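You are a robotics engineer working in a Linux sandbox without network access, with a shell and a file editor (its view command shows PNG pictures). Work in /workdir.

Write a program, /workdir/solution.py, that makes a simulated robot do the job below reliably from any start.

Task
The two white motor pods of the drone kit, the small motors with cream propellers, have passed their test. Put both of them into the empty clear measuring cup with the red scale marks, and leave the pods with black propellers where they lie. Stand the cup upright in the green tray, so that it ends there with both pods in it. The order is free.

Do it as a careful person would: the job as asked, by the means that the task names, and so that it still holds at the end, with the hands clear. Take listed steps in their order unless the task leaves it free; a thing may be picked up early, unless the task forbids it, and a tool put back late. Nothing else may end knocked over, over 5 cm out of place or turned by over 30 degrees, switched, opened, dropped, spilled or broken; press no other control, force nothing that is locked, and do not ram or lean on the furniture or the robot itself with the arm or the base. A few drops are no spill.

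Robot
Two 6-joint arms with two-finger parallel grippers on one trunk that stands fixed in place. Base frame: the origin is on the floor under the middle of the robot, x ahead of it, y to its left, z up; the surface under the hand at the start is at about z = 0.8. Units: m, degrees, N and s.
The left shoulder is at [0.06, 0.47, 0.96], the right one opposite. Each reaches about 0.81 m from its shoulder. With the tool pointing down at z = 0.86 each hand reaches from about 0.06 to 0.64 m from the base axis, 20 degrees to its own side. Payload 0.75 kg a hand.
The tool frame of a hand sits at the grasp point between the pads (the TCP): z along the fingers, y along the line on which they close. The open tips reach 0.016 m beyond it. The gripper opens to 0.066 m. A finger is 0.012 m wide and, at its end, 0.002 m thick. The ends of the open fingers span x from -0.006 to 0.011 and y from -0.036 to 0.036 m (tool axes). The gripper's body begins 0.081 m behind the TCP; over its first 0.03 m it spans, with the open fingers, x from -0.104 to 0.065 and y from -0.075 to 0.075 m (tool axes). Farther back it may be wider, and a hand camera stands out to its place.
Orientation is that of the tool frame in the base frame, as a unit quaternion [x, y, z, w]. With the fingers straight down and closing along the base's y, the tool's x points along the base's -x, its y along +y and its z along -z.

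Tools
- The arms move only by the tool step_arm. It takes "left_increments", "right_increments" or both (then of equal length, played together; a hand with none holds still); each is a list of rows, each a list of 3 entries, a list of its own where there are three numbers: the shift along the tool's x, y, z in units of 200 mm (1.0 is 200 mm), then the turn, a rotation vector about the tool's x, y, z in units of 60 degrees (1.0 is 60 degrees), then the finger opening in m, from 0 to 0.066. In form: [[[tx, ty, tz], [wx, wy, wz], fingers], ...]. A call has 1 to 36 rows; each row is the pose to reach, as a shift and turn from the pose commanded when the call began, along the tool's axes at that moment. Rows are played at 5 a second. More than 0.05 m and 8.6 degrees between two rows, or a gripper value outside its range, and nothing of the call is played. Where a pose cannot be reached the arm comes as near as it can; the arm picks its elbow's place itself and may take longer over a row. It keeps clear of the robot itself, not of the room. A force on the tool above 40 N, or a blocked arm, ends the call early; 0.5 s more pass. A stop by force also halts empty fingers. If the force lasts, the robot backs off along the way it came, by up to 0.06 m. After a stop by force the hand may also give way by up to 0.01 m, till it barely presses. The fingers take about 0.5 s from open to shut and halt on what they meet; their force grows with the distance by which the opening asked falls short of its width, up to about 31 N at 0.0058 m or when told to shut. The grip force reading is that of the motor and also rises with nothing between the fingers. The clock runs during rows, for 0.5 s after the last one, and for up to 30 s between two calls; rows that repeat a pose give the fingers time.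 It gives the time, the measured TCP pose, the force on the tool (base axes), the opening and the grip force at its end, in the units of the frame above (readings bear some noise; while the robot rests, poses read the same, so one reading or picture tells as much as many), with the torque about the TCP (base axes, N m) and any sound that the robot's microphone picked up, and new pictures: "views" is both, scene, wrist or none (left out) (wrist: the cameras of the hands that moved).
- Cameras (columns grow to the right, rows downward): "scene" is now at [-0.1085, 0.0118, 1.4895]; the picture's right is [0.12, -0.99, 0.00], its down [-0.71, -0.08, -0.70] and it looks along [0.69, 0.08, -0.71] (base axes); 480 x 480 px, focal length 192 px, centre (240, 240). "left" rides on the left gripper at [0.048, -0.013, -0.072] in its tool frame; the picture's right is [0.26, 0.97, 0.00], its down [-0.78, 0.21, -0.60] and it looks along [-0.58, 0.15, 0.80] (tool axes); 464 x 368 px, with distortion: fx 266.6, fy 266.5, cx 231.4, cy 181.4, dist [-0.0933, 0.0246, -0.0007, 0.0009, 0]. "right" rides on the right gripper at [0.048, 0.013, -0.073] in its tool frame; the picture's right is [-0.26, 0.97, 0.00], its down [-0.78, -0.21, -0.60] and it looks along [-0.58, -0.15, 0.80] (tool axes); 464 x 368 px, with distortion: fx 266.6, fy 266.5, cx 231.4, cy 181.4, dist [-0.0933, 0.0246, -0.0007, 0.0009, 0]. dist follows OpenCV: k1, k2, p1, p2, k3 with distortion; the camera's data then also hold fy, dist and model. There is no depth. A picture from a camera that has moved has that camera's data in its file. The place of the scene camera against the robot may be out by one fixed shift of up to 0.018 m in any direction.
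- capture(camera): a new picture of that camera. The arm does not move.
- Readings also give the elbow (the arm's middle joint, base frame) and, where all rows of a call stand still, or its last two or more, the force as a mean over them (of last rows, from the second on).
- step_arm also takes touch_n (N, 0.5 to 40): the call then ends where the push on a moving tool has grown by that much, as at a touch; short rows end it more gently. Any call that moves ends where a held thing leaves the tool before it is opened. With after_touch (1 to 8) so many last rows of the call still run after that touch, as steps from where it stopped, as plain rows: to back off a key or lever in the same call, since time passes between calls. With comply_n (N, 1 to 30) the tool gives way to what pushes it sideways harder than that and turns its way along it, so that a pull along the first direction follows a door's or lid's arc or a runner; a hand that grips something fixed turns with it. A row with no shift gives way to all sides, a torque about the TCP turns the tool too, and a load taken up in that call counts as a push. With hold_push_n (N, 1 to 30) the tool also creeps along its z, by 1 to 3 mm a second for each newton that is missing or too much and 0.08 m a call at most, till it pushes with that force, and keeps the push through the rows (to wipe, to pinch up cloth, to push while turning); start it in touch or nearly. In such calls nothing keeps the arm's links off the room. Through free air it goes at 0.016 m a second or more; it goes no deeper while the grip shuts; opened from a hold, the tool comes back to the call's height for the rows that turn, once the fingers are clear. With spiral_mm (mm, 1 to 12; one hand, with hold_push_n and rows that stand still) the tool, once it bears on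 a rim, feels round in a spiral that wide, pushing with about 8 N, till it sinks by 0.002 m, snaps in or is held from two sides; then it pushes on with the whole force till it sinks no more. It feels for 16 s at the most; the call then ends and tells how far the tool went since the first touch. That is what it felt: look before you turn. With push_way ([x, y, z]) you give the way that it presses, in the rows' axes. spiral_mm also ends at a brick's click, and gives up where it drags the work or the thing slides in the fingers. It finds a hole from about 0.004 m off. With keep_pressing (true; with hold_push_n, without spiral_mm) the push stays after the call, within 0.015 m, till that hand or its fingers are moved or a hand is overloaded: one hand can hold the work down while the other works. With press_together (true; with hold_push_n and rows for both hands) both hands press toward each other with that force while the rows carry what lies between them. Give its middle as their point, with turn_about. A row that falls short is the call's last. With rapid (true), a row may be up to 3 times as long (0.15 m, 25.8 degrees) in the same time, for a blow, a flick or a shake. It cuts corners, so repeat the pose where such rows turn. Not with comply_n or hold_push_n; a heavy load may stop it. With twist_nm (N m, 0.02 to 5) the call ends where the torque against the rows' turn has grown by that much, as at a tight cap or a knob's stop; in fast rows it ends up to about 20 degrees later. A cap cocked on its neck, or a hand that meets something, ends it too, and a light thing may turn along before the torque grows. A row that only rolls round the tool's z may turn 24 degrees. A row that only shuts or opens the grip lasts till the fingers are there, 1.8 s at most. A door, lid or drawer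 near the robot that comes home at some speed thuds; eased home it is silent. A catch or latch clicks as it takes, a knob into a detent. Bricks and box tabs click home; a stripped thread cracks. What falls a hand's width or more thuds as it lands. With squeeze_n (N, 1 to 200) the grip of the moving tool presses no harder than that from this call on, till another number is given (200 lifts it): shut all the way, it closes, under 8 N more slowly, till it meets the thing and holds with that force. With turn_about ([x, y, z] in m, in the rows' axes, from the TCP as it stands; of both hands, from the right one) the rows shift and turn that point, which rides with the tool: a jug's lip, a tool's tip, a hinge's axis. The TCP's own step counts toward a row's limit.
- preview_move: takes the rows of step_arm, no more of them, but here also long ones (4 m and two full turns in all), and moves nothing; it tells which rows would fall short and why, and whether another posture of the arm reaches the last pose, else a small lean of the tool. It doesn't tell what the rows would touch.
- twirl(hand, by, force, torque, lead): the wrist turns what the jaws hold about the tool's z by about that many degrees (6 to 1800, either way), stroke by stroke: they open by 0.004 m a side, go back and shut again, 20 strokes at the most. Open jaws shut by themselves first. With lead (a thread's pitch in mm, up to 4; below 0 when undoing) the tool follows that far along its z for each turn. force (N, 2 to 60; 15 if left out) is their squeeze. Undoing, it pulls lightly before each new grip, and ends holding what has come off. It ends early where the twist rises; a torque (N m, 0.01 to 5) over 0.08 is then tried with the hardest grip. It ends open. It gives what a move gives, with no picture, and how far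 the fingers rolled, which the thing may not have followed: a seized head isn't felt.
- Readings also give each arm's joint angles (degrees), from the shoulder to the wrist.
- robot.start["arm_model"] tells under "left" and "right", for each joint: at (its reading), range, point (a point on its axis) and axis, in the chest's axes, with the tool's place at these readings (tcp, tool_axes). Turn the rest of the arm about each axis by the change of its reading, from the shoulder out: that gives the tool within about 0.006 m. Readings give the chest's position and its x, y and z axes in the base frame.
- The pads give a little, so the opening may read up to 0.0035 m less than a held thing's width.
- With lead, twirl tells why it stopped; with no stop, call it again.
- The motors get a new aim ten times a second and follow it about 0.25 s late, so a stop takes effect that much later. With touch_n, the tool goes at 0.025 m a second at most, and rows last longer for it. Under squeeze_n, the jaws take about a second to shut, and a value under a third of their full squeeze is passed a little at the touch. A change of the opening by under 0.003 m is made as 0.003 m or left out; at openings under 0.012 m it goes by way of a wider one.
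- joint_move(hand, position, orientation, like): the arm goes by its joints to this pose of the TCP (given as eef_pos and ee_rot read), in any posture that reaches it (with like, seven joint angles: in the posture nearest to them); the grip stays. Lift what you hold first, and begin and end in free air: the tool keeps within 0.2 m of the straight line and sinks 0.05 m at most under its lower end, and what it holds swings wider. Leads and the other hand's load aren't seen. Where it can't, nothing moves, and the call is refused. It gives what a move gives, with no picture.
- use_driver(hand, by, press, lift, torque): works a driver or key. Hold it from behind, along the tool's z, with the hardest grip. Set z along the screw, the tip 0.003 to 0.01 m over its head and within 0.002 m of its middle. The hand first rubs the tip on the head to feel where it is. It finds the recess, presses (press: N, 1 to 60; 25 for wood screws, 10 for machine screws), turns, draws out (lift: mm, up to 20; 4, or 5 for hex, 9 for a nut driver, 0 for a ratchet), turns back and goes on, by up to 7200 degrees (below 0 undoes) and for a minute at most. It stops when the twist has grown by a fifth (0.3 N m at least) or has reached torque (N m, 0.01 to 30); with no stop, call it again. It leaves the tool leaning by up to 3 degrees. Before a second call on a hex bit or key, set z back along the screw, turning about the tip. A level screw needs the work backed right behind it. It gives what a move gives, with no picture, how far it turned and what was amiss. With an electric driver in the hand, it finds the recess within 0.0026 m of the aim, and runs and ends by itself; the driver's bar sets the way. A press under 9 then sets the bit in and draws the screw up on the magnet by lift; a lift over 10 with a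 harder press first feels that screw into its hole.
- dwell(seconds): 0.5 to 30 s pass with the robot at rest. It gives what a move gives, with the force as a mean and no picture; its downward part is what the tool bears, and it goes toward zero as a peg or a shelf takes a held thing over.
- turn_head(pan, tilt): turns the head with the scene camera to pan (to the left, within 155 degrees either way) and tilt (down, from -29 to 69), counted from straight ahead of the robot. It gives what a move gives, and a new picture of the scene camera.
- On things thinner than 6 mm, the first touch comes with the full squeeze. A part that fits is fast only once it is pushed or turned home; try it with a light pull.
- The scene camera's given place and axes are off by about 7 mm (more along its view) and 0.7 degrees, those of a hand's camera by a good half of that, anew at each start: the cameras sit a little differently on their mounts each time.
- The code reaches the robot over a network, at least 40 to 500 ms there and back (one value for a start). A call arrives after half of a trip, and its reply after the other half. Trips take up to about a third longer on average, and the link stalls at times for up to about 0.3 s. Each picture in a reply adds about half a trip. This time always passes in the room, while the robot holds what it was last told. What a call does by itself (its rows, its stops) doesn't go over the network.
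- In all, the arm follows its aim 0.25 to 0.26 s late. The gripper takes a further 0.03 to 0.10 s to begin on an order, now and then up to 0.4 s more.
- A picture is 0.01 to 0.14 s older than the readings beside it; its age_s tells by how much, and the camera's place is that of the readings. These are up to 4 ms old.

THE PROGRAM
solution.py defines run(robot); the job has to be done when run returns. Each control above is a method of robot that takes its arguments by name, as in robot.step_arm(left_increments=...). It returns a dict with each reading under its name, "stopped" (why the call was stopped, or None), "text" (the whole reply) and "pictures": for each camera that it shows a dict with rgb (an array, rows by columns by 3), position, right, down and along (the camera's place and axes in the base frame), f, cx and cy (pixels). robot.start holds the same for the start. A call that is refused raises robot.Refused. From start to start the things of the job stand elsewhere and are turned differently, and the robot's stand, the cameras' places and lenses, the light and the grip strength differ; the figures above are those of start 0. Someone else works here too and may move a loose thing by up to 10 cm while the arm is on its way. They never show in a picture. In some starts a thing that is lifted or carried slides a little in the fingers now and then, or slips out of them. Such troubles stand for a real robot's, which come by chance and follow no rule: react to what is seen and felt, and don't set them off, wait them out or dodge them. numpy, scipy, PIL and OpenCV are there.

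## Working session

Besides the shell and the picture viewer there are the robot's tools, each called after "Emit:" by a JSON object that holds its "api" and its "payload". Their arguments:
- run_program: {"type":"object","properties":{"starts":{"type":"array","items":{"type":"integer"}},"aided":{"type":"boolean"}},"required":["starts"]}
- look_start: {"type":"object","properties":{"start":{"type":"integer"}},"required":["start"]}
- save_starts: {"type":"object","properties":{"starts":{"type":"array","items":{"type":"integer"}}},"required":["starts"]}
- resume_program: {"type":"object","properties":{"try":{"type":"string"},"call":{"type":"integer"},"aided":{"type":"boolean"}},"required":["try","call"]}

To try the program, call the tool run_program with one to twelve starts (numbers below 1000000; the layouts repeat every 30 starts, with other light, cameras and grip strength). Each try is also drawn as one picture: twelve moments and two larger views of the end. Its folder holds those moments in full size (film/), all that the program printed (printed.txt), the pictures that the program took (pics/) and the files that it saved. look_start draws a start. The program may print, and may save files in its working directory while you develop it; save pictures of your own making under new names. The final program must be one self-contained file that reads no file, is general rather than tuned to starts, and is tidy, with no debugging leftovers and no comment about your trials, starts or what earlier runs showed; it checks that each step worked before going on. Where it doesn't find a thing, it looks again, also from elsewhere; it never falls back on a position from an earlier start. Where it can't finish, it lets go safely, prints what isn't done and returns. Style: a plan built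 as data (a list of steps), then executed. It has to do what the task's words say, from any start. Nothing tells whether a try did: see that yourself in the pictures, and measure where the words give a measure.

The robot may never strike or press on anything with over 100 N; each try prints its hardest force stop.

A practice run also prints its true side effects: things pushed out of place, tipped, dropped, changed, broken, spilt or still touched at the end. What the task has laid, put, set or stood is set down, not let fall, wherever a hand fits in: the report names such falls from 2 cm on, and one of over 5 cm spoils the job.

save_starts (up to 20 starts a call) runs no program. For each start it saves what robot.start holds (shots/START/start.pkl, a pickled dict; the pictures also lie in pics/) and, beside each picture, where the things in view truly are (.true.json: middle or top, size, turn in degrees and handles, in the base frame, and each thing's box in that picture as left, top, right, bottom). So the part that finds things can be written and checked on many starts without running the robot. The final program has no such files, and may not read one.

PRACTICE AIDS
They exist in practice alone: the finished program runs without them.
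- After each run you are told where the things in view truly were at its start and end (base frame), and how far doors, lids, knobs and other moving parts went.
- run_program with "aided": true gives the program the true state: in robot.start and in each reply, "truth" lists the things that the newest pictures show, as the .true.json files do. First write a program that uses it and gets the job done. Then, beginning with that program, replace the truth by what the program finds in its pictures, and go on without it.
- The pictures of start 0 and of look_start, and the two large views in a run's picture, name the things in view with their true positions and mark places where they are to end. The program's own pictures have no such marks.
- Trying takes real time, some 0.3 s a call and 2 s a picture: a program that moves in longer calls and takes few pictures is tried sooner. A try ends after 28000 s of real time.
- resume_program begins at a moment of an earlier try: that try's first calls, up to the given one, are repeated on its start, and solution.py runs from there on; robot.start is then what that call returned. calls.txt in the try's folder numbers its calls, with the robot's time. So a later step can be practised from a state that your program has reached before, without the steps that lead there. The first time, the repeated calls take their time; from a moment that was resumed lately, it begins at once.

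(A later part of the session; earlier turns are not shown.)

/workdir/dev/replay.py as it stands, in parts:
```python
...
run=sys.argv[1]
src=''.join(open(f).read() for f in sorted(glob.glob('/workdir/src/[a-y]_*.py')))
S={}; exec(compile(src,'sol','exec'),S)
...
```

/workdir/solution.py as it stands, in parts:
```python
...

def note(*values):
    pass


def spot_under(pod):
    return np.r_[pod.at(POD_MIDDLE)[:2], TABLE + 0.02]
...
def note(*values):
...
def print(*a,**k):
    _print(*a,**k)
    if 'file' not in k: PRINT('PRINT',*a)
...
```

Emit:
{"api": "run_program", "payload": {"starts": [90,93,97,98,99,100,114], "aided": true}}

```text
start 90: the program ran to its end; ended at 603 s after 244 calls; force stops 0; side effects: none; picture: runs/044_start90/film.png
truly, at the start (base frame, m): white clockwise motor pod middle [0.654, 0.169, 0.82], turned 2.0 degrees; measuring cup middle [0.315, 0.273, 0.84], turned -127.0 degrees; white clockwise motor pod middle [0.578, 0.102, 0.816], turned -63.0 degrees; green pass tray top [0.319, -0.116, 0.803], turned 153.0 degrees; pass tray middle [0.319, -0.116, 0.811], turned 153.0 degrees; arm card middle [0.497, 0.234, 0.804], turned 177.0 degrees; micro plug middle [0.478, 0.106, 0.802], turned -93.0 degrees; arm card middle [0.532, -0.025, 0.801], turned -88.0 degrees; zip bag middle [0.508, 0.118, 0.803], its own corners [[0.462, 0.15, 0.804], [0.458, 0.092, 0.805], [0.552, 0.086, 0.802], [0.556, 0.144, 0.805]], 100% lying open; charging lead middle [0.507, 0.12, 0.801]; guide cover middle [0.56, 0.24, 0.803], turned to -0.0 degrees (shut 0.0, open 178.0); build guide middle [0.56, 0.24, 0.802], turned -86.0 degrees; parts list middle [0.565, 0.239, 0.8], its own corners [[0.487, 0.287, 0.8], [0.494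, 0.18, 0.8], [0.644, 0.19, 0.8], [0.636, 0.298, 0.8]], 100% lying open; arm card middle [0.591, 0.231, 0.806], turned 180.0 degrees; black anticlockwise motor pod middle [0.589, 0.166, 0.821], turned 87.0 degrees; propeller middle [0.586, 0.123, 0.821], turned to 0.0 degrees (shut 0.0, open 360.0)
truly, at the end (base frame, m): white clockwise motor pod middle [0.324, -0.121, 0.873], turned -172.0 degrees; measuring cup middle [0.323, -0.121, 0.844], turned -132.0 degrees; white clockwise motor pod middle [0.318, -0.116, 0.865], turned -133.0 degrees; green pass tray top [0.319, -0.116, 0.803], turned 153.0 degrees; guide cover middle [0.56, 0.24, 0.803], turned to -0.0 degrees (shut 0.0, open 178.0); build guide middle [0.56, 0.24, 0.802], turned -87.0 degrees; arm card middle [0.591, 0.231, 0.806], turned 180.0 degrees; arm card middle [0.597, 0.242, 0.804], turned -180.0 degrees; arm card middle [0.497, 0.234, 0.804], turned 177.0 degrees; charger start key middle [0.603, -0.436, 0.833], slid to -0.0 (shut 0.0, open 0.002); charger mode slider middle [0.602, -0.366, 0.838], slid to 0.0 (shut 0.0, open 0.032); black anticlockwise motor pod middle [0.589, 0.166, 0.821], turned 87.0 degrees; mixing pot middle [0.7, 0.3, 0.82], turned -90.0 degrees; flight cell middle [0.518, -0.458, 0.804], turned 19.0 degrees; flight cell middle [0.51, -0.402, 0.804], turned 6.0 degrees; cell charger middle [0.64, -0.4, 0.817], turned -90.0 degrees
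truly, parts that move: guide cover turns from 0 (shut) to 178 (open) degrees: -0 at the start, -0 to -0 on the way, -0 at the end; propeller turns from 0 (shut) to 360 (open) degrees: 0 at the start, -0.1 to 14.5 on the way, 0 at the end; throttle dial turns from 0 (shut) to 120 (open) degrees: 0 at the start, 0 to 0 on the way, 0 at the end; propeller turns from 0 (shut) to 360 (open) degrees: 1.3 at the start, 1.3 to 1.3 on the way, 1.3 at the end; propeller turns from 0 (shut) to 360 (open) degrees: 0 at the start, 0 to 0 on the way, 0 at the end; hub power key slides from 0 (shut) to 2 (open) mm: -0 at the start, -0 to -0 on the way, -0 at the end; propeller turns from 0 (shut) to 360 (open) degrees: 0 at the start, 0 to 0 on the way, 0 at the end; charger mode slider slides from 0 (shut) to 32 (open) mm: 0 at the start, 0 to 0 on the way, 0 at the end
Trying to take hold of the cup: the cup may have been moved.
Trying to find the cup and see what is in it: the cup has been moved.
Both white pods are in the cup, and the cup stands in the tray.

start 93: the program ran to its end; ended at 527 s after 211 calls; force stops 0; side effects: none; picture: runs/044_start93/film.png
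truly, at the start (base frame, m): white clockwise motor pod middle [0.654, 0.169, 0.82], turned 2.0 degrees; measuring cup middle [0.241, 0.231, 0.84], turned 80.0 degrees; white clockwise motor pod middle [0.578, 0.102, 0.816], turned -63.0 degrees; green pass tray top [0.403, -0.12, 0.803], turned 46.0 degrees; pass tray middle [0.403, -0.12, 0.811], turned 46.0 degrees; micro plug middle [0.478, 0.106, 0.802], turned -93.0 degrees; arm card middle [0.532, -0.024, 0.801], turned -88.0 degrees; zip bag middle [0.508, 0.118, 0.803], its own corners [[0.462, 0.15, 0.804], [0.458, 0.092, 0.805], [0.552, 0.086, 0.802], [0.556, 0.144, 0.805]], 100% lying open; charging lead middle [0.507, 0.12, 0.801]; USB plug middle [0.518, 0.124, 0.803], turned -124.0 degrees; arm card middle [0.497, 0.234, 0.804], turned 177.0 degrees; propeller middle [0.586, 0.123, 0.821], turned to 0.0 degrees (shut 0.0, open 360.0); drone canopy middle [0.618, 0.061, 0.809], turned -90.0 degrees; throttle dial middle [0.6, -0.22, 0.852], turned to 0.0 degrees (shut 0.0, open 120.0); guide cover middle [0.56, 0.241, 0.803], turned to -0.0 degrees (shut 0.0, open 178.0); build guide middle [0.56, 0.241, 0.802], turned -86.0 degrees
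truly, at the end (base frame, m): white clockwise motor pod middle [0.398, -0.126, 0.876], turned -156.0 degrees; measuring cup middle [0.398, -0.125, 0.844], turned 75.0 degrees; white clockwise motor pod middle [0.395, -0.125, 0.866], turned -121.0 degrees; green pass tray top [0.403, -0.12, 0.803], turned 46.0 degrees; charger start key middle [0.603, -0.436, 0.833], slid to -0.0 (shut 0.0, open 0.002); guide cover middle [0.56, 0.241, 0.803], turned to -0.0 degrees (shut 0.0, open 178.0); charger mode slider middle [0.602, -0.366, 0.838], slid to 0.0 (shut 0.0, open 0.032); arm card middle [0.591, 0.231, 0.806], turned 180.0 degrees; arm card middle [0.497, 0.234, 0.804], turned 177.0 degrees; cell charger middle [0.64, -0.4, 0.817], turned -90.0 degrees; flight cell middle [0.518, -0.458, 0.804], turned 19.0 degrees; flight cell middle [0.51, -0.402, 0.804], turned 6.0 degrees; mixing pot middle [0.7, 0.3, 0.82], turned -90.0 degrees; flight hub middle [0.55, 0.45, 0.809], turned -90.0 degrees; flight cell middle [0.518, -0.346, 0.804], turned -7.0 degrees; flight cell middle [0.51, -0.514, 0.804], turned 32.0 degrees
truly, parts that move: propeller turns from 0 (shut) to 360 (open) degrees: 0 at the start, 0 to 12 on the way, 0 at the end; throttle dial turns from 0 (shut) to 120 (open) degrees: 0 at the start, 0 to 0 on the way, 0 at the end; guide cover turns from 0 (shut) to 178 (open) degrees: -0 at the start, -0 to -0 on the way, -0 at the end; bench scale tare button slides from 0 (shut) to 2 (open) mm: -0 at the start, -0 to -0 on the way, -0 at the end; bottom third parts cabinet drawer slides from 0 (shut) to 125 (open) mm: 0 at the start, 0 to 0 on the way, 0 at the end; bottom right parts cabinet drawer slides from 0 (shut) to 125 (open) mm: 0 at the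 start, 0 to 0 on the way, 0 at the end; propeller turns from 0 (shut) to 360 (open) degrees: 1.3 at the start, 1.3 to 1.3 on the way, 1.3 at the end; propeller turns from 0 (shut) to 360 (open) degrees: 0 at the start, 0 to 0.2 on the way, 0.2 at the end
Both white pods are in the cup, and the cup stands in the tray.

start 97: the program ran to its end; ended at 504 s after 207 calls; force stops 0; side effects: none; picture: runs/044_start97/film.png
truly, at the start (base frame, m): white clockwise motor pod middle [0.654, 0.169, 0.82], turned 2.0 degrees; measuring cup middle [0.353, 0.25, 0.84], turned 4.0 degrees; white clockwise motor pod middle [0.578, 0.102, 0.816], turned -63.0 degrees; green pass tray top [0.356, -0.114, 0.803], turned 18.0 degrees; pass tray middle [0.356, -0.114, 0.811], turned 18.0 degrees; arm card middle [0.497, 0.234, 0.804], turned 177.0 degrees; zip bag middle [0.508, 0.118, 0.803], its own corners [[0.462, 0.15, 0.804], [0.458, 0.092, 0.805], [0.552, 0.086, 0.802], [0.556, 0.144, 0.805]], 100% lying open; charging lead middle [0.507, 0.12, 0.801]; guide cover middle [0.56, 0.24, 0.803], turned to -0.0 degrees (shut 0.0, open 178.0); build guide middle [0.56, 0.24, 0.802], turned -86.0 degrees; parts list middle [0.565, 0.239, 0.8], its own corners [[0.487, 0.287, 0.8], [0.494, 0.18, 0.8], [0.644, 0.19, 0.8], [0.636, 0.298, 0.8]], 100% lying open; arm card middle [0.532, -0.025, 0.801], turned -88.0 degrees; arm card middle [0.591, 0.231, 0.806], turned 180.0 degrees; hub power key middle [0.523, 0.423, 0.806], slid to -0.0 (shut 0.0, open 0.002); black anticlockwise motor pod middle [0.589, 0.166, 0.821], turned 87.0 degrees; arm card middle [0.597, 0.242, 0.804], turned -180.0 degrees
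truly, at the end (base frame, m): white clockwise motor pod middle [0.348, -0.1, 0.878], turned 140.0 degrees; measuring cup middle [0.353, -0.102, 0.844], turned 0.0 degrees; white clockwise motor pod middle [0.358, -0.105, 0.864], turned -122.0 degrees; green pass tray top [0.356, -0.114, 0.803], turned 18.0 degrees; guide cover middle [0.56, 0.24, 0.803], turned to -0.0 degrees (shut 0.0, open 178.0); build guide middle [0.56, 0.24, 0.802], turned -87.0 degrees; arm card middle [0.591, 0.231, 0.806], turned 180.0 degrees; arm card middle [0.597, 0.242, 0.804], turned -180.0 degrees; charger start key middle [0.603, -0.436, 0.833], slid to -0.0 (shut 0.0, open 0.002); arm card middle [0.497, 0.234, 0.804], turned 177.0 degrees; charger mode slider middle [0.602, -0.366, 0.838], slid to 0.0 (shut 0.0, open 0.032); black anticlockwise motor pod middle [0.589, 0.166, 0.821], turned 87.0 degrees; mixing pot middle [0.7, 0.3, 0.82], turned -90.0 degrees; flight cell middle [0.518, -0.458, 0.804], turned 19.0 degrees; flight cell middle [0.51, -0.402, 0.804], turned 6.0 degrees; cell charger middle [0.64, -0.4, 0.817], turned -90.0 degrees
truly, parts that move: guide cover turns from 0 (shut) to 178 (open) degrees: -0 at the start, -0 to -0 on the way, -0 at the end; hub power key slides from 0 (shut) to 2 (open) mm: -0 at the start, -0 to -0 on the way, -0 at the end; throttle dial turns from 0 (shut) to 120 (open) degrees: 0 at the start, 0 to 0 on the way, 0 at the end; propeller turns from 0 (shut) to 360 (open) degrees: 1.3 at the start, 1.3 to 1.3 on the way, 1.3 at the end; propeller turns from 0 (shut) to 360 (open) degrees: 0 at the start, 0 to 0.1 on the way, 0.1 at the end; propeller turns from 0 (shut) to 360 (open) degrees: 0 at the start, 0 to 0.1 on the way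, 0.1 at the end; charger mode slider slides from 0 (shut) to 32 (open) mm: 0 at the start, 0 to 0 on the way, 0 at the end; bench scale tare button slides from 0 (shut) to 2 (open) mm: -0 at the start, -0 to -0 on the way, -0 at the end
Both white pods are in the cup, and the cup stands in the tray.

start 98: the program ran to its end; ended at 399 s after 171 calls; force stops 0; side effects: none; picture: runs/044_start98/film.png
truly, at the start (base frame, m): white clockwise motor pod middle [0.654, 0.169, 0.82], turned 2.0 degrees; measuring cup middle [0.418, 0.187, 0.84], turned 98.0 degrees; white clockwise motor pod middle [0.578, 0.102, 0.816], turned -63.0 degrees; green pass tray top [0.307, -0.05, 0.803], turned 52.0 degrees; pass tray middle [0.307, -0.05, 0.811], turned 52.0 degrees; arm card middle [0.497, 0.234, 0.804], turned 177.0 degrees; micro plug middle [0.478, 0.106, 0.802], turned -93.0 degrees; zip bag middle [0.508, 0.118, 0.803], its own corners [[0.462, 0.15, 0.804], [0.458, 0.092, 0.805], [0.552, 0.086, 0.802], [0.556, 0.144, 0.805]], 100% lying open; charging lead middle [0.507, 0.12, 0.801]; guide cover middle [0.56, 0.241, 0.803], turned to -0.0 degrees (shut 0.0, open 178.0); build guide middle [0.56, 0.241, 0.802], turned -86.0 degrees; parts list middle [0.565, 0.239, 0.8], its own corners [[0.487, 0.288, 0.8], [0.494, 0.18, 0.8], [0.644, 0.191, 0.8], [0.636, 0.298, 0.8]], 100% lying open; black anticlockwise motor pod middle [0.589, 0.166, 0.821], turned 87.0 degrees; arm card middle [0.591, 0.231, 0.806], turned 180.0 degrees; propeller middle [0.586, 0.123, 0.821], turned to 0.0 degrees (shut 0.0, open 360.0); arm card middle [0.597, 0.242, 0.804], turned -180.0 degrees
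truly, at the end (base frame, m): white clockwise motor pod middle [0.306, -0.05, 0.877], turned -180.0 degrees; measuring cup middle [0.306, -0.049, 0.844], turned 98.0 degrees; white clockwise motor pod middle [0.303, -0.048, 0.866], turned -136.0 degrees; green pass tray top [0.307, -0.05, 0.803], turned 52.0 degrees; guide cover middle [0.56, 0.241, 0.803], turned to -0.0 degrees (shut 0.0, open 178.0); arm card middle [0.591, 0.231, 0.806], turned 180.0 degrees; arm card middle [0.497, 0.234, 0.804], turned 177.0 degrees; black anticlockwise motor pod middle [0.589, 0.166, 0.821], turned 87.0 degrees; charger start key middle [0.603, -0.436, 0.833], slid to -0.0 (shut 0.0, open 0.002); charger mode slider middle [0.602, -0.366, 0.838], slid to 0.0 (shut 0.0, open 0.032); mixing pot middle [0.7, 0.3, 0.82], turned -90.0 degrees; flight hub middle [0.55, 0.45, 0.809], turned -90.0 degrees; cell charger middle [0.64, -0.4, 0.817], turned -90.0 degrees; flight cell middle [0.518, -0.458, 0.804], turned 19.0 degrees; flight cell middle [0.51, -0.402, 0.804], turned 6.0 degrees; zip bag middle [0.508, 0.118, 0.803], its own corners [[0.462, 0.15, 0.804], [0.458, 0.092, 0.805], [0.552, 0.086, 0.804], [0.556, 0.144, 0.805]], 100% lying open
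truly, parts that move: guide cover turns from 0 (shut) to 178 (open) degrees: -0 at the start, -0 to -0 on the way, -0 at the end; propeller turns from 0 (shut) to 360 (open) degrees: 0 at the start, 0 to 9.7 on the way, 0 at the end; charger start key slides from 0 (shut) to 2 (open) mm: -0 at the start, -0 to -0 on the way, -0 at the end; throttle dial turns from 0 (shut) to 120 (open) degrees: 0 at the start, 0 to 0 on the way, 0 at the end; propeller turns from 0 (shut) to 360 (open) degrees: 1.3 at the start, 1.3 to 1.3 on the way, 1.3 at the end; propeller turns from 0 (shut) to 360 (open) degrees: 0 at the start, 0 to 0 on the way, 0 at the end; propeller turns from 0 (shut) to 360 (open) degrees: 0 at the start, 0 to 0 on the way, 0 at the end; charger mode slider slides from 0 (shut) to 32 (open) mm: 0 at the start, 0 to 0 on the way, 0 at the end
Trying to take hold of the cup: the cup may have been moved.
Both white pods are in the cup, and the cup stands in the tray.

start 99: the program ran to its end; ended at 530 s after 206 calls; force stops 0; side effects: none; picture: runs/044_start99/film.png
truly, at the start (base frame, m): white clockwise motor pod middle [0.654, 0.169, 0.82], turned 2.0 degrees; measuring cup middle [0.395, 0.281, 0.84], turned -121.0 degrees; white clockwise motor pod middle [0.578, 0.102, 0.816], turned -63.0 degrees; green pass tray top [0.347, -0.142, 0.803], turned 100.0 degrees; pass tray middle [0.347, -0.142, 0.811], turned 100.0 degrees; arm card middle [0.532, -0.025, 0.801], turned -88.0 degrees; micro plug middle [0.478, 0.106, 0.802], turned -93.0 degrees; arm card middle [0.497, 0.234, 0.804], turned 177.0 degrees; zip bag middle [0.508, 0.118, 0.803], its own corners [[0.462, 0.15, 0.804], [0.458, 0.092, 0.805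], [0.552, 0.086, 0.802], [0.556, 0.144, 0.805]], 100% lying open; charging lead middle [0.507, 0.12, 0.801]; USB plug middle [0.518, 0.124, 0.803], turned -124.0 degrees; throttle dial middle [0.6, -0.22, 0.852], turned to 0.0 degrees (shut 0.0, open 120.0); guide cover middle [0.56, 0.24, 0.803], turned to -0.0 degrees (shut 0.0, open 178.0); build guide middle [0.56, 0.24, 0.802], turned -86.0 degrees; propeller middle [0.586, 0.123, 0.821], turned to 0.0 degrees (shut 0.0, open 360.0); black anticlockwise motor pod middle [0.589, 0.166, 0.821], turned 87.0 degrees
truly, at the end (base frame, m): white clockwise motor pod middle [0.347, -0.148, 0.875], turned -158.0 degrees; measuring cup middle [0.348, -0.146, 0.844], turned -120.0 degrees; white clockwise motor pod middle [0.342, -0.141, 0.866], turned -130.0 degrees; green pass tray top [0.347, -0.142, 0.803], turned 100.0 degrees; guide cover middle [0.56, 0.24, 0.803], turned to -0.0 degrees (shut 0.0, open 178.0); charger start key middle [0.603, -0.436, 0.833], slid to -0.0 (shut 0.0, open 0.002); arm card middle [0.591, 0.231, 0.806], turned 180.0 degrees; arm card middle [0.497, 0.234, 0.804], turned 177.0 degrees; charger mode slider middle [0.602, -0.366, 0.838], slid to 0.0 (shut 0.0, open 0.032); flight cell middle [0.518, -0.458, 0.804], turned 19.0 degrees; flight cell middle [0.51, -0.402, 0.804], turned 6.0 degrees; mixing pot middle [0.7, 0.3, 0.82], turned -90.0 degrees; cell charger middle [0.64, -0.4, 0.817], turned -90.0 degrees; flight cell middle [0.51, -0.514, 0.804], turned 32.0 degrees; flight hub middle [0.55, 0.45, 0.809], turned -90.0 degrees; zip bag middle [0.508, 0.118, 0.803], its own corners [[0.462, 0.15, 0.804], [0.458, 0.092, 0.805], [0.552, 0.086, 0.804], [0.556, 0.144, 0.805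]], 100% lying open
truly, parts that move: throttle dial turns from 0 (shut) to 120 (open) degrees: 0 at the start, 0 to 0 on the way, 0 at the end; guide cover turns from 0 (shut) to 178 (open) degrees: -0 at the start, -0 to -0 on the way, -0 at the end; propeller turns from 0 (shut) to 360 (open) degrees: 0 at the start, 0 to 16.2 on the way, -0 at the end; bench scale tare button slides from 0 (shut) to 2 (open) mm: -0 at the start, -0 to -0 on the way, -0 at the end; propeller turns from 0 (shut) to 360 (open) degrees: 1.3 at the start, 1.3 to 1.3 on the way, 1.3 at the end; hub power key slides from 0 (shut) to 2 (open) mm: -0 at the start, -0 to -0 on the way, -0 at the end; propeller turns from 0 (shut) to 360 (open) degrees: 0 at the start, 0 to 0 on the way, 0 at the end; charger mode slider slides from 0 (shut) to 32 (open) mm: 0 at the start, 0 to 0 on the way, 0 at the end
Both white pods are in the cup, and the cup stands in the tray.

start 100: the program ran to its end; ended at 504 s after 197 calls; force stops 0; side effects: none; picture: runs/044_start100/film.png
truly, at the start (base frame, m): white clockwise motor pod middle [0.654, 0.069, 0.82], turned 2.0 degrees; measuring cup middle [0.414, 0.01, 0.84], turned -49.0 degrees; white clockwise motor pod middle [0.578, 0.002, 0.816], turned -63.0 degrees; green pass tray top [0.267, -0.1, 0.803], turned 13.0 degrees; pass tray middle [0.267, -0.1, 0.811], turned 13.0 degrees; torn arm card middle [0.516, 0.628, 0.801], turned -96.0 degrees; arm card middle [0.532, -0.125, 0.801], turned -88.0 degrees; zip bag middle [0.508, 0.018, 0.803], its own corners [[0.462, 0.05, 0.804], [0.458, -0.008, 0.805], [0.552, -0.014, 0.802], [0.556, 0.044, 0.805]], 100% lying open; charging lead middle [0.507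, 0.02, 0.801]; USB plug middle [0.518, 0.024, 0.803], turned -124.0 degrees; reject tray middle [0.64, 0.8, 0.811], turned -90.0 degrees; propeller middle [0.586, 0.023, 0.821], turned to 0.0 degrees (shut 0.0, open 360.0); arm card middle [0.497, 0.134, 0.804], turned 177.0 degrees
truly, at the end (base frame, m): white clockwise motor pod middle [0.263, -0.102, 0.877], turned 171.0 degrees; measuring cup middle [0.267, -0.101, 0.844], turned -49.0 degrees; white clockwise motor pod middle [0.273, -0.102, 0.864], turned -99.0 degrees; green pass tray top [0.267, -0.1, 0.803], turned 13.0 degrees; flight hub middle [0.55, 0.35, 0.809], turned -90.0 degrees; guide cover middle [0.56, 0.14, 0.803], turned to -0.0 degrees (shut 0.0, open 178.0); arm card middle [0.597, 0.142, 0.804], turned -180.0 degrees; arm card middle [0.591, 0.131, 0.806], turned 180.0 degrees; arm card middle [0.497, 0.134, 0.804], turned 178.0 degrees; mixing pot middle [0.7, 0.2, 0.82], turned -90.0 degrees; charger mode slider middle [0.602, -0.466, 0.838], slid to 0.0 (shut 0.0, open 0.032); throttle dial middle [0.6, -0.32, 0.852], turned to 0.0 degrees (shut 0.0, open 120.0); flight cell middle [0.518, -0.446, 0.804], turned -7.0 degrees; flight cell middle [0.51, -0.502, 0.804], turned 6.0 degrees; charger start key middle [0.603, -0.536, 0.833], slid to -0.0 (shut 0.0, open 0.002); black anticlockwise motor pod middle [0.589, 0.066, 0.821], turned 87.0 degrees
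truly, parts that move: propeller turns from 0 (shut) to 360 (open) degrees: 0 at the start, -0.8 to 14.1 on the way, -0.8 at the end; throttle dial turns from 0 (shut) to 120 (open) degrees: 0 at the start, 0 to 0 on the way, 0 at the end; thrust stand switch turns from 0 (shut) to 24 (open) degrees: 0 at the start, 0 to 0 on the way, 0 at the end; guide cover turns from 0 (shut) to 178 (open) degrees: -0 at the start, -0 to -0 on the way, -0 at the end; hub power key slides from 0 (shut) to 2 (open) mm: -0 at the start, -0 to -0 on the way, -0 at the end; charger mode slider slides from 0 (shut) to 32 (open) mm: 0 at the start, 0 to 0 on the way, 0 at the end; propeller turns from 0 (shut) to 360 (open) degrees: 0 at the start, 0 to 0 on the way, 0 at the end; propeller turns from 0 (shut) to 360 (open) degrees: 1.3 at the start, 1.3 to 1.3 on the way, 1.3 at the end
Both white pods are in the cup, and the cup stands in the tray.

start 114: the program ran to its end; ended at 417 s after 171 calls; force stops 0; side effects: none; picture: runs/044_start114/film.png
truly, at the start (base frame, m): white clockwise motor pod middle [0.654, 0.119, 0.82], turned 2.0 degrees; measuring cup middle [0.26, 0.048, 0.84], turned 147.0 degrees; white clockwise motor pod middle [0.578, 0.052, 0.816], turned -63.0 degrees; green pass tray top [0.267, -0.111, 0.803], turned 45.0 degrees; pass tray middle [0.267, -0.111, 0.811], turned 45.0 degrees; arm card middle [0.497, 0.184, 0.804], turned 177.0 degrees; arm card middle [0.532, -0.075, 0.801], turned -88.0 degrees; zip bag middle [0.508, 0.068, 0.803], its own corners [[0.462, 0.1, 0.804], [0.458, 0.042, 0.805], [0.552, 0.036, 0.802], [0.556, 0.094, 0.805]], 100% lying open; charging lead middle [0.507, 0.07, 0.801]; USB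 plug middle [0.518, 0.074, 0.803], turned -124.0 degrees; guide cover middle [0.56, 0.19, 0.803], turned to -0.0 degrees (shut 0.0, open 178.0); build guide middle [0.56, 0.19, 0.802], turned -86.0 degrees; parts list middle [0.565, 0.189, 0.8], its own corners [[0.487, 0.237, 0.8], [0.494, 0.13, 0.8], [0.644, 0.14, 0.8], [0.636, 0.248, 0.8]], 100% lying open; black anticlockwise motor pod middle [0.589, 0.116, 0.821], turned 87.0 degrees; propeller middle [0.586, 0.073, 0.821], turned to 0.0 degrees (shut 0.0, open 360.0); arm card middle [0.591, 0.181, 0.806], turned 180.0 degrees
truly, at the end (base frame, m): white clockwise motor pod middle [0.262, -0.112, 0.877], turned 149.0 degrees; measuring cup middle [0.266, -0.113, 0.844], turned 146.0 degrees; white clockwise motor pod middle [0.271, -0.117, 0.865], turned -130.0 degrees; green pass tray top [0.267, -0.111, 0.803], turned 45.0 degrees; flight hub middle [0.55, 0.4, 0.809], turned -90.0 degrees; guide cover middle [0.56, 0.19, 0.803], turned to -0.0 degrees (shut 0.0, open 178.0); charger mode slider middle [0.602, -0.416, 0.838], slid to 0.0 (shut 0.0, open 0.032); arm card middle [0.591, 0.181, 0.806], turned 180.0 degrees; arm card middle [0.497, 0.184, 0.804], turned 177.0 degrees; charger start key middle [0.603, -0.486, 0.833], slid to -0.0 (shut 0.0, open 0.002); mixing pot middle [0.7, 0.25, 0.82], turned -90.0 degrees; flight cell middle [0.51, -0.452, 0.804], turned 6.0 degrees; flight cell middle [0.518, -0.396, 0.804], turned -7.0 degrees; flight cell middle [0.518, -0.508, 0.804], turned 19.0 degrees; cell charger middle [0.64, -0.45, 0.817], turned -90.0 degrees; flight cell middle [0.51, -0.564, 0.804], turned 32.0 degrees
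truly, parts that move: guide cover turns from 0 (shut) to 178 (open) degrees: -0 at the start, -0 to -0 on the way, -0 at the end; propeller turns from 0 (shut) to 360 (open) degrees: 0 at the start, -0.9 to 3.9 on the way, 0 at the end; throttle dial turns from 0 (shut) to 120 (open) degrees: 0 at the start, 0 to 0 on the way, 0 at the end; thrust stand switch turns from 0 (shut) to 24 (open) degrees: 0 at the start, 0 to 0 on the way, 0 at the end; hub power key slides from 0 (shut) to 2 (open) mm: -0 at the start, -0 to -0 on the way, -0 at the end; charger mode slider slides from 0 (shut) to 32 (open) mm: 0 at the start, 0 to 0 on the way, 0 at the end; propeller turns from 0 (shut) to 360 (open) degrees: 0 at the start, 0 to 0 on the way, 0 at the end; propeller turns from 0 (shut) to 360 (open) degrees: 1.3 at the start, 1.3 to 1.3 on the way, 1.3 at the end
Both white pods are in the cup, and the cup stands in the tray.
```

```bash
cd /workdir; rm -rf /tmp/src_v10; cp -r src /tmp/src_v10; cat > dev/final.py <<'EOF'
import glob,re,ast,builtins
s=''.join(open(f).read() for f in sorted(glob.glob('/workdir/src/[a-y]_*.py')))
s=s.replace('def note(*values):\n    pass\n\n\n','')
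s=re.sub(r'(?m)^ +note\(.*\)\n','',s)
assert 'note(' not in s
open('/workdir/solution.py','w').write(s)
t=ast.parse(s)
print(len(s.splitlines()),'lines; longest',max(map(len,s.splitlines())))
loads={n.id for n in ast.walk(t) if isinstance(n,ast.Name) and isinstance(n.ctx,ast.Load)}|{n.attr for n in ast.walk(t) if isinstance(n,ast.Attribute) and isinstance(n.ctx,ast.Load)}
for n in ast.walk(t):
    if isinstance(n,(ast.FunctionDef,ast.ClassDef)) and n.name not in loads and not n.name.startswith('__'): print('unused def',n.name)
    if isinstance(n,ast.Attribute) and isinstance(n.ctx,ast.Store) and n.attr not in loads: print('unused attr',n.attr,n.lineno)
    if isinstance(n,(ast.Import,ast.ImportFrom)):
        for a in n.names:
            if (a.asname or a.name) not in loads: print('unused import',a.name)
    if isinstance(n,ast.FunctionDef):
        used={m.id for m in ast.walk(n) if isinstance(m,ast.Name) and isinstance(m.ctx,ast.Load)}
        for m in ast.walk(n):
            if isinstance(m,ast.Name) and isinstance(m.ctx,ast.Store) and m.id not in used and m.id!='_': print('unused local',n.name,m.id)
        for a in n.args.args:
            if a.arg not in used and a.arg!='self': print('unused arg',n.name,a.arg)
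for n in t.body:
    if isinstance(n,ast.Assign):
        for m in ast.walk(n):
            if isinstance(m,ast.Name) and isinstance(m.ctx,ast.Store) and m.id not in loads: print('unused global',m.id)
EOF
python dev/final.py; cat src/b_cameras.py src/d_cup.py src/f_bench.py
```

```text
1894 lines; longest 129
unused def run
unused def on_plane


# ---------------------------------------------------------------- cameras

def camera_axes(picture):
    u, _, vt = np.linalg.svd(np.stack([picture["right"], picture["down"], picture["along"]], 1))
    return u @ vt


class View:
    """One picture with its lens and its best known pose."""

    def __init__(self, picture):
        self.rgb = np.ascontiguousarray(picture["rgb"][..., :3]).astype(np.uint8)
        self.focal = np.array([picture["f"], picture.get("fy", picture["f"])], float)
        self.centre = np.array([picture["cx"], picture["cy"]], float)
        self.dist = np.array(picture.get("dist", np.zeros(5)), float)
        self.place, self.axes = np.array(picture["position"], float), camera_axes(picture)
        self.free = np.ones(self.rgb.shape[:2], np.uint8)

    def pixels(self, local):
        depth = np.maximum(local[..., 2], 2e-3)
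        x, y = local[..., 0] / depth, local[..., 1] / depth
        k1, k2, p1, p2 = self.dist[:4].tolist()
        r2 = np.minimum(x * x + y * y, 2.2)
        gain = 1 + r2 * (k1 + r2 * k2)
        (fx, fy), (cx, cy), gain = self.focal.tolist(), self.centre.tolist(), gain + 2 * (p1 * y + p2 * x)
        return np.stack([(x * gain + p2 * r2) * fx + cx, (y * gain + p1 * r2) * fy + cy], -1)

    def project(self, points):
        return self.pixels((points - self.place.astype(points.dtype)) @ self.axes.astype(points.dtype))

    def local_rays(self, uv):
        lens = np.array([[self.focal[0], 0, self.centre[0]], [0, self.focal[1], self.centre[1]], [0, 0, 1]])
        flat = cv2.undistortPointsIter(np.asarray(uv, float).reshape(-1, 1, 2), lens, self.dist, None, None,
                                       (3, 20, 1e-9)).reshape(-1, 2)
        return np.c_[flat, np.ones(len(flat))]

    def on_plane(self, uv, height=TABLE):
        rays = self.local_rays(uv) @ self.axes.T
        return self.place + rays * ((self.place[2] - height) / np.maximum(-rays[:, 2:], 1e-3))

    def sees(self, uv):
        """Whether these pixels are in the picture and not hidden by the fingers."""
        rows, columns = self.free.shape
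        u, v = np.rint(uv[..., 0]).astype(int), np.rint(uv[..., 1]).astype(int)
        inside = (u >= 1) & (v >= 1) & (u < columns - 1) & (v < rows - 1)
        return inside & (self.free[np.clip(v, 0, rows - 1), np.clip(u, 0, columns - 1)] > 0)

    def cover(self, balls, margin):
        """A mask of the pixels behind these balls (x, y, z, radius)."""
        mask = np.zeros(self.free.shape, np.uint8)
        sizes = (balls[:, 3] + margin) * self.focal[0] / np.linalg.norm(balls[:, :3] - self.place, axis=1)
        for (u, v), size in zip(self.project(balls[:, :3]), sizes):
            cv2.circle(mask, (round(u), round(v)), round(size + 0.5), 1, -1)
        return mask

    def hide(self, balls):
        self.free &= 1 - self.cover(balls, 0.003)
        return self

    def without(self, balls):
        """A copy of the view that leaves out just what these balls cover."""
        view = copy.copy(self)
        view.free = self.free & (1 - self.cover(balls, 0.0005))
        return view


def sample(image, uv):
    """Bilinear lookup at any array of pixels."""
    flat = np.asarray(uv, np.float32).reshape(-1, 2)
    padded = np.zeros((-(-len(flat) // 1024) * 1024, 2), np.float32)
    padded[:len(flat)] = flat
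    out = cv2.remap(image, padded.reshape(-1, 1024, 2), None, cv2.INTER_LINEAR, borderMode=cv2.BORDER_REPLICATE)
    return out.reshape((-1,) + image.shape[2:])[:len(flat)].reshape(uv.shape[:-1] + image.shape[2:])


def table_grid(middle, half, step, height=TABLE):
    g = np.arange(-half, half + step / 2, step)
    x, y = np.meshgrid(middle[0] - g, middle[1] - g, indexing="ij")
    return np.stack([x, y, np.full_like(x, height)], -1)


def table_features(view):
    """Small marks on the table, described as seen from straight above."""
    rise = view.place[2] - TABLE
    step = float(np.clip(rise / 270, 0.0006, 0.0012))
    ahead = view.axes[:2, 2] / max(-view.axes[2, 2], 0.7)
    grid = table_grid(view.place[:2] + 0.5 * rise * ahead, min(1.5 * rise, 0.42), step)
    uv = view.project(grid)
    offset = grid - view.place
    distance = np.linalg.norm(offset, axis=-1)
    usable = view.sees(uv) & (rise > 0.45 * distance) & (offset @ view.axes[:, 2] > 0.3 * distance)
    flat = cv2.remap(view.rgb, uv.astype(np.float32), None, cv2.INTER_CUBIC, borderMode=cv2.BORDER_REPLICATE)
    grey = cv2.cvtColor(flat, cv2.COLOR_RGB2GRAY)
    sift = cv2.SIFT_create(nfeatures=1800, contrastThreshold=0.01)
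    found = sift.detect(grey, cv2.erode(usable.astype(np.uint8), np.ones((11, 11))))
    found = list({(round(k.pt[0]), round(k.pt[1])): k for k in found if k.size < 14}.values())
    if len(found) < 10:
        return None
    for k in found:
        k.angle = 0
    found, looks = sift.compute(grey, found)
    at = np.array([k.pt for k in found]) - 0.25
    spots = grid[0, 0] - step * np.c_[at[:, 1], at[:, 0], np.zeros(len(at))]
    around = sample(cv2.medianBlur(flat, 11), at).astype(float)
    on_mat = around[:, 2] > 1.05 * around[:, :2].max(1)
    return view.local_rays(view.project(spots)), looks, on_mat


class Eye:
    """A hand camera that learns its mount and the arm's joint offsets from what it sees."""

    SPREAD = np.r_[0.01, 0.7, 0.7, 3.0, 3.0, 3.0, [0.003] * 3, np.radians([0.3] * 3), np.radians([0.3] * 2), 0.002]
    WOBBLE = np.r_[[0.0004] * 3, np.radians([0.08] * 3)]

    def __init__(self, side, start):
        self.side = side
        model, picture = start["arm_model"][side], start["pictures"][side]
        place, axes = forward(side, np.delete(model["at"], 2))
        self.mount_place = axes.T @ (np.array(picture["position"]) - place)
        self.mount_axes = axes.T @ camera_axes(picture)
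        self.errors = np.zeros(len(self.SPREAD))
        self.views, self.keys, self.pairs = [], [], []

    def mount(self, errors=None):
        errors = self.errors if errors is None else errors
        return self.mount_place + errors[6:9], spin(errors[9:12]) @ self.mount_axes

    def tool_pose(self, q, errors=None):
        """Where the tool truly is when the joints read q."""
        errors = self.errors if errors is None else errors
        place, axes = forward(self.side, q + errors[:6])
        lean = spin([errors[12], errors[13], 0.0])
        return (place - SHOULDER[self.side]) @ lean.T + SHOULDER[self.side] + errors[14] * UP, lean @ axes

    def joints_for(self, place, axes):
        """The joint readings at which the tool truly has this pose."""
        lean = spin([self.errors[12], self.errors[13], 0.0])
        place = (place - self.errors[14] * UP - SHOULDER[self.side]) @ lean + SHOULDER[self.side]
        return inverse(self.side, place, lean.T @ axes) - self.errors[:6]

    def camera_pose(self, q, errors=None):
        place, axes = self.tool_pose(q, errors)
        offset, mount = self.mount(errors)
        return place + axes @ offset, axes @ mount

    def add(self, picture, opening, learn):
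        view = View(picture)
        axes = view.axes @ self.mount_axes.T
        q = inverse(self.side, view.place - axes @ self.mount_place, axes)
        view.q, view.opening, view.correction = q, opening, np.zeros(6)
        view.place, view.axes = self.camera_pose(q)
        self.mask_fingers(view)
        self.views.append(view)
        if learn:
            self.link(view)
        return view

    def from_tool(self, view):
        """The same view with its pose given in the tool frame."""
        local = copy.copy(view)
        local.place, local.axes = self.mount()
        return local

    def mask_fingers(self, view):
        offset, mount = self.mount()
        for corners in finger_corners(view.opening):
            for a, b in zip(corners, corners[1:]):
                ring = np.concatenate([a, b])
                dense = (ring[:, None] + (ring[None] - ring[:, None])[None] * np.linspace(0, 1, 6)[:, None, None, None])
                local = (dense.reshape(-1, 3) - offset) @ mount
                local = local[local[:, 2] > 0.004]
                if len(local) > 2:
                    uv = np.clip(view.pixels(local), -3000, 3000)
                    cv2.fillConvexPoly(view.free, cv2.convexHull(np.rint(uv).astype(np.int32)), 0)

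    def link(self, view):
        """Match the view's table marks with those of the most helpful earlier views."""
        view.marks = table_features(view)
        if view.marks is None:
            return
        here = self.spots(view)
        near = sorted(self.keys, key=lambda k: np.linalg.norm(np.median(self.spots(k), 0) - np.median(here, 0)))
        for other in near[:7]:
            there = self.spots(other)
            a, b = view.marks[1], other.marks[1]
            cost = (a * a).sum(1)[:, None] + (b * b).sum(1) - 2 * a @ b.T
            apart = (here * here).sum(1)[:, None] + (there * there).sum(1) - 2 * here @ there.T
            cost[apart > (0.06 if len(self.pairs) < 10 else 0.025) ** 2] = 1e9
            two = np.argpartition(cost, 1, axis=1)[:, :2]
            best, second = np.take_along_axis(cost, two, 1).T
            i = np.flatnonzero((best < 0.6 * second) & (best < 320 ** 2))
            if len(i) < 12:
                continue
            _, agree = cv2.findHomography(here[i, :2], there[two[i, 0], :2], cv2.RANSAC, 0.0025)
            if agree is None or agree.sum() < 12:
                continue
            i = i[agree[:, 0] > 0]
            i = i[np.linspace(0, len(i) - 1, min(len(i), 90)).astype(int)]
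            j = two[i, 0]
            self.pairs.append((len(self.keys), self.keys.index(other), view.marks[0][i], other.marks[0][j],
                               view.marks[2][i] & other.marks[2][j]))
        self.keys.append(view)

    @staticmethod
    def spots(view):
        rays = view.marks[0] @ view.axes.T
        return view.place + rays * ((view.place[2] - TABLE) / -rays[:, 2:])

    def calibrate(self):
        """Choose the errors, and a small correction for each view, with which matched marks fall together."""
        if not self.pairs:
            return
        q = np.array([k.q for k in self.keys])
        ends = [np.concatenate([np.full(len(p[2]), p[n]) for p in self.pairs]) for n in (0, 1)]
        rays = [np.concatenate([p[n] for p in self.pairs]) for n in (2, 3)]
        on_mat = np.concatenate([p[4] for p in self.pairs])
        share = np.concatenate([np.full(len(p[2]), min(1.0, 15.0 / len(p[2]))) for p in self.pairs])

        def landing(places, axes, end):
            ray = np.einsum("nij,nj->ni", axes[ends[end]], rays[end])
            slope, rise = ray[:, :2] / np.maximum(-ray[:, 2:], 0.05), places[ends[end], 2:] - TABLE
            return places[ends[end], :2] + slope * rise, slope, rise[:, 0] * np.sqrt(1 + (slope ** 2).sum(1))

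        def misfit(a, b):
            gap, parallax = a[0] - b[0], a[1] - b[1]
            way, lever = unit(parallax), np.linalg.norm(parallax, axis=1)
            noise = 0.00005 + 0.0006 * (a[2] + b[2])
            along = (gap * way).sum(1) - np.where(on_mat, 0.0, 0.002) * lever
            return np.r_[(gap[:, 0] * way[:, 1] - gap[:, 1] * way[:, 0]) / noise,
                         along / np.hypot(noise, lever * np.where(on_mat, 0.0002, 0.02))]

        def shifted(pose, by):
            return pose[0] + by[..., :3], spin(by[..., 3:]) @ pose[1]

        errors, own = self.errors.copy(), np.array([k.correction for k in self.keys])
        rows = np.arange(2 * len(share))
        for width in (30, 10, 4, 2, 1.5, 1.5) if len(self.keys) < 6 else (6, 2, 1.5):
            modelled = self.camera_pose(q, errors)
            pose = shifted(modelled, own)
            a, b = landing(*pose, 0), landing(*pose, 1)
            r = misfit(a, b)
            weight = np.tile(share, 2) / (1 + (r / width) ** 2)
            slope = 0
            for n, nudge in enumerate(np.eye(6) * 1e-6):
                near = shifted(pose, nudge)
                for end, changed in enumerate((misfit(landing(*near, 0), b), misfit(a, landing(*near, 1)))):
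                    slope = slope + coo_matrix(((changed - r) * 1e6, (rows, 6 * np.tile(ends[end], 2) + n)),
                                               shape=(len(r), own.size)).tocsr()
            chain = []
            for nudge in np.diag(self.SPREAD * 1e-3):
                near = self.camera_pose(q, errors + nudge)
                chain.append(np.c_[near[0] - modelled[0], spin_of(near[1] @ flipped(modelled[1]))].ravel() * 1e3)
            chain = np.c_[np.array(chain).T, np.diag(np.tile(self.WOBBLE, len(q)))]
            normal = chain.T @ (slope.T @ slope.multiply(weight[:, None])).toarray() @ chain
            scaled = np.r_[errors / self.SPREAD, (own / self.WOBBLE).ravel()]
            scaled -= np.linalg.solve(normal + np.eye(len(scaled)), chain.T @ (slope.T @ (weight * r)) + scaled)
            errors, own = scaled[:len(errors)] * self.SPREAD, scaled[len(errors):].reshape(-1, 6) * self.WOBBLE
        self.errors = errors
        for view, correction in zip(self.keys, own):
            view.correction = correction
        for view in self.views:
            view.place, view.axes = shifted(self.camera_pose(view.q), view.correction)


# Cross-sections of a finger: distance back from the tip, half width, inner and outer face.
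FINGER = np.array([[0.0, 0.006, 0.0, 0.002], [0.048, 0.0235, 0.003, 0.021],
                   [0.052, 0.025, 0.003, 0.0255], [0.067, 0.031, 0.004, 0.026], [0.097, 0.022, 0.006, 0.027]])
TIP = 0.016


def finger_corners(opening):
    """For each finger and cross-section the four corners, in the tool frame."""
    return np.array([[[[sx * half, side * (opening / 2 + face), TIP - back] for sx in (-1, 1) for face in (inner, outer)]
                      for back, half, inner, outer in FINGER] for side in (-1, 1)])


# ---------------------------------------------------------------- the cup

CUP_HEIGHT, CUP_FOOT, CUP_RIM, CUP_WALL = 0.08, 0.0238, 0.029, 0.001


def cup_radius(height):
    return CUP_FOOT + (CUP_RIM - CUP_FOOT) * height / CUP_HEIGHT


class Cup:
    """The upright cup: the middle of its foot, and how well it showed there."""

    def __init__(self, place, score):
        self.place, self.score = place, score

    def balls(self):
        height, angle = every(np.linspace(0.004, CUP_HEIGHT - 0.001, 9), np.radians(np.arange(0, 360, 12)))
        radius = cup_radius(height) - 0.001
        return np.c_[self.place + np.c_[radius * np.cos(angle), radius * np.sin(angle), height], np.full(len(height), 0.001)]

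    def shows(self, view):
        """How well one view shows edges, of any kind, close to the cup's; 1 if too little of it is in view to tell."""
        spots = table_grid(self.place, 0.003, 0.0004)[..., :2].reshape(-1, 2)
        step, seen = Outline(view, spots, self.place[2], 0.0).near_edges(96, 0.074)
        stretches = (faint(step, 0.05, 0.9) * seen).reshape(len(spots), -1, 24).mean(2)
        share = np.abs(stretches).mean(1) / np.maximum(seen.mean(1), 0.1)
        return float(share.max()) if seen.mean(1).min() > 0.1 else 1.0


@lru_cache(16)
def bright_and_red(view):
    """Two measures of each pixel, on a log scale: its brightest channel and its red one."""
    rgb = view.rgb.astype(np.float32)
    return cv2.GaussianBlur(np.log(np.dstack([rgb.max(-1), rgb[..., 0]]) + 10), (0, 0), 0.7)


def faint(contrast, least, most):
    """Near 1 for the contrast that a clear wall makes, near 0 for much less or much more."""
    return np.tanh(contrast / least) / (1 + (contrast / most) ** 4)


class Outline:
    """The edges that cups at these spots would have in a view: their contrast, and where they are in sight."""

    def __init__(self, view, spots, floor, reach):
        self.view, self.spots, self.floor = view, spots, floor
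        to_camera, rise = view.place[:2] - spots, view.place[2] - floor
        apart = np.linalg.norm(to_camera, axis=1)[:, None]
        self.facing = np.arctan2(to_camera[:, 1:], to_camera[:, :1])
        self.graze = np.arccos(np.minimum(cup_radius(rise) / np.maximum(apart, 1e-6), 1.0))
        self.margin = np.maximum(reach, 1.3 * np.hypot(apart, rise - 0.04) / view.focal[0])

    def across(self, height, angle, margins):
        """Tones at so many margins outside the wall, and whether all of them are in sight."""
        radius = cup_radius(height) + np.multiply.outer(margins, self.margin)
        x, y = self.spots[:, :1] + radius * np.cos(angle), self.spots[:, 1:] + radius * np.sin(angle)
        uv = self.view.project(np.stack([x, y, self.floor + height + 0 * x], -1))
        return sample(bright_and_red(self.view), uv), self.view.sees(uv).all(0)

    def near_edges(self, count, top):
        """It is darker inside the two sides and the near part of the foot."""
        side, foot = np.linspace(0.006, top, count), np.linspace(-0.85, 0.85, count)
        angle = self.facing + self.graze * np.r_[np.ones(count), -np.ones(count), foot]
        (outside, inside), seen = self.across(np.r_[side, side, 0 * foot], angle, [1.0, -1.0])
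        return (outside - inside)[..., 0], seen & (self.graze > 0.7)

    def far_arc(self, count):
        return self.facing + np.pi + (np.pi - self.graze) * np.linspace(-0.85, 0.85, count)

    def far_foot(self, count):
        """The bottom, seen through the wall, is paler than what lies behind it."""
        (outside, inside), seen = self.across(0.001, self.far_arc(count), [1.3, -1.3])
        return (inside - outside)[..., 1], seen

    def far_rim(self, count):
        """The rim is a pale line."""
        (outside, rim, inside), seen = self.across(CUP_HEIGHT, self.far_arc(count), [1.6, 0.0, -1.6])
        return (rim - (outside + inside) / 2)[..., 1], seen


def cup_score(views, spots, floor, reach, count):
    edges, share = 0.0, 0.0
    for view in views:
        outline = Outline(view, spots, floor, reach)
        for (contrast, seen), least, most in ((outline.near_edges(count, 0.064), 0.07, 0.55),
                                              (outline.far_foot(count), 0.07, 0.55), (outline.far_rim(count), 0.042, 0.3)):
            edges, share = edges + (faint(contrast, least, most) * seen).sum(1), share + seen.sum(1)
    return edges / (share + 1.5 * count)


def refine_cup(views, spot, floor):
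    for step in (0.001, 0.0003):
        spots = table_grid(spot, 3 * step, step)[..., :2].reshape(-1, 2)
        score = cup_score(views, spots, floor, 0.0, 20)
        weight = np.maximum(score - score.max() + 0.03, 0)
        spot = weight @ spots / weight.sum()
    return Cup(np.r_[spot, floor], float(score.max()))


def locate_cup(views, near, half, floor=TABLE):
    """The best place for the cup within a square."""
    spots = table_grid(near, half, 0.003)[..., :2]
    score = cup_score(views, spots.reshape(-1, 2), floor, 0.002, 6).reshape(spots.shape[:2])
    peaks = score == ndimage.maximum_filter(score, 3)
    return max((refine_cup(views, spot, floor) for spot in spots[peaks][np.argsort(-score[peaks])[:8]]),
               key=lambda cup: cup.score)


# ---------------------------------------------------------------- searching the bench

TRAY_SIZE, TRAY_HEIGHT, TRAY_FLOOR = np.array([0.12, 0.085]), 0.022, 0.003


def mosaic(views, grid, measure):
    """Weighted sum over the views of a measure of their pixels at each point of a grid, and the sum of the weights."""
    total, seen = 0.0, 0.0
    for view in views:
        uv, offset = view.project(grid), grid - view.place
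        distance = np.linalg.norm(offset, axis=-1)
        weight = view.sees(uv) * (offset @ view.axes[:, 2] > 0.3 * distance) * (offset[..., 2] / distance) ** 4
        total, seen = total + sample(measure(view).astype(np.float32), uv) * weight, seen + weight
    return total, seen


def small_cream_things(view):
    r, g, b = np.moveaxis(view.rgb.astype(np.float32) + 5, -1, 0)
    small = stands_out(dark_and_pale(view, 1)[..., 1], 13)
    return np.clip(small / 0.6 - 0.4, 0, 1) * (r > b) * (r < 1.5 * g) * (g < 1.1 * r)


def thin_black_things(view):
    return thin_dark_lines(view) * np.clip(2 - view.rgb.max(-1) / 45, 0, 1)


def likely_pod_spots(views, middle, half):
    """Places where thin black and small cream things lie together, likeliest first."""
    grid, promise = table_grid(middle, half, 0.002, TABLE + 0.02), 1.0
    for measure in (thin_black_things, small_cream_things):
        total, seen = (cv2.GaussianBlur(a, (0, 0), 10) for a in mosaic(views, grid, measure))
        promise = promise * total / (seen + 0.1)
    promise = cv2.GaussianBlur(promise, (0, 0), 14)
    peaks = (promise == ndimage.maximum_filter(promise, 41)) & (promise > 0)
    return list(grid[peaks][np.argsort(-promise[peaks])])


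def greenness(view):
    r, g, b = np.moveaxis(view.rgb.astype(np.float32) + 4, -1, 0)
    return np.minimum(g / r - 0.1, g / b) - 1


def green_things(view):
    return np.clip((greenness(view) - 0.05) / 0.15, 0, 1)


class Tray:
    def __init__(self, place, yaw, score):
        self.place, self.yaw, self.score = place, yaw, score

    def spare(self, cup):
        """Gap between the foot of a cup at this place and the nearest wall (below zero: not inside)."""
        local = (cup - self.place) @ turn(2, self.yaw)
        return (TRAY_SIZE / 2 - 0.003 - np.abs(local[:2])).min() - CUP_FOOT

    def balls(self):
        edge = np.linspace(-0.5, 0.5, 13)
        rim = np.concatenate([np.c_[edge, 0 * edge + side][:, ::order] for side in (-0.5, 0.5) for order in (1, -1)])
        local = np.c_[rim * TRAY_SIZE, np.full(len(rim), TRAY_HEIGHT - 0.002)]
        return np.c_[self.place + local @ turn(2, self.yaw).T, np.full(len(rim), 0.002)]

    def shows(self, view):
        """How well the green in one view, however pale through the cup, fills the tray's outline; 1 if too little is in view."""
        grid = table_grid(self.place, 0.12, 0.003, TABLE + TRAY_HEIGHT)
        beyond = [(np.abs((points - self.place) @ turn(2, self.yaw))[..., :2] - TRAY_SIZE / 2).max(-1) for points in
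                  (grid, view.place + (grid - view.place) * (view.place[2] - TABLE) / (view.place[2] - grid[..., 2:]))]
        uv = view.project(grid)
        seen, green = view.sees(uv) & ((grid - view.place) @ view.axes[:, 2] > 0.02), sample(greenness(view), uv) > 0
        inside, outside = seen & (beyond[0] < -0.003), seen & (np.minimum(*beyond) > 0.012)
        either = inside.sum() + (green & outside).sum()
        return (green & inside).sum() / either if either > 40 else 1.0


def locate_tray(views, near, half):
    """The best place within a square for a green rectangle of the tray's size with nothing green around it."""
    grid = table_grid(near, half + 0.09, 0.002, TABLE + 0.6 * TRAY_HEIGHT)
    green, seen = mosaic(views, grid, green_things)
    green, seen = green / (seen + 0.02), seen / (seen + 0.02)
    patch, scores, yaws = table_grid(np.zeros(2), 0.09, 0.002), [], np.arange(0, 180, 3)
    for yaw in yaws:
        beyond = (np.abs(patch @ turn(2, yaw))[..., :2] - TRAY_SIZE / 2).max(-1)
        shares = []
        for band in (beyond < 0) & (beyond > -0.02), (beyond > 0) & (beyond < 0.014):
            total, count = (cv2.filter2D(a, -1, band / band.sum())[45:-45, 45:-45] for a in (green, seen))
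            shares.append(total / np.maximum(count, 0.5))
        scores.append(shares[0] - shares[1])
    scores = np.array(scores)
    best = np.unravel_index(scores.argmax(), scores.shape)[0]
    weight = np.maximum(scores[best] - scores.max() + 0.04, 0)
    place = np.average(grid[45:-45, 45:-45].reshape(-1, 3), 0, weight.ravel())
    return Tray(np.r_[place[:2], TABLE], float(yaws[best]), float(scores.max()))
```

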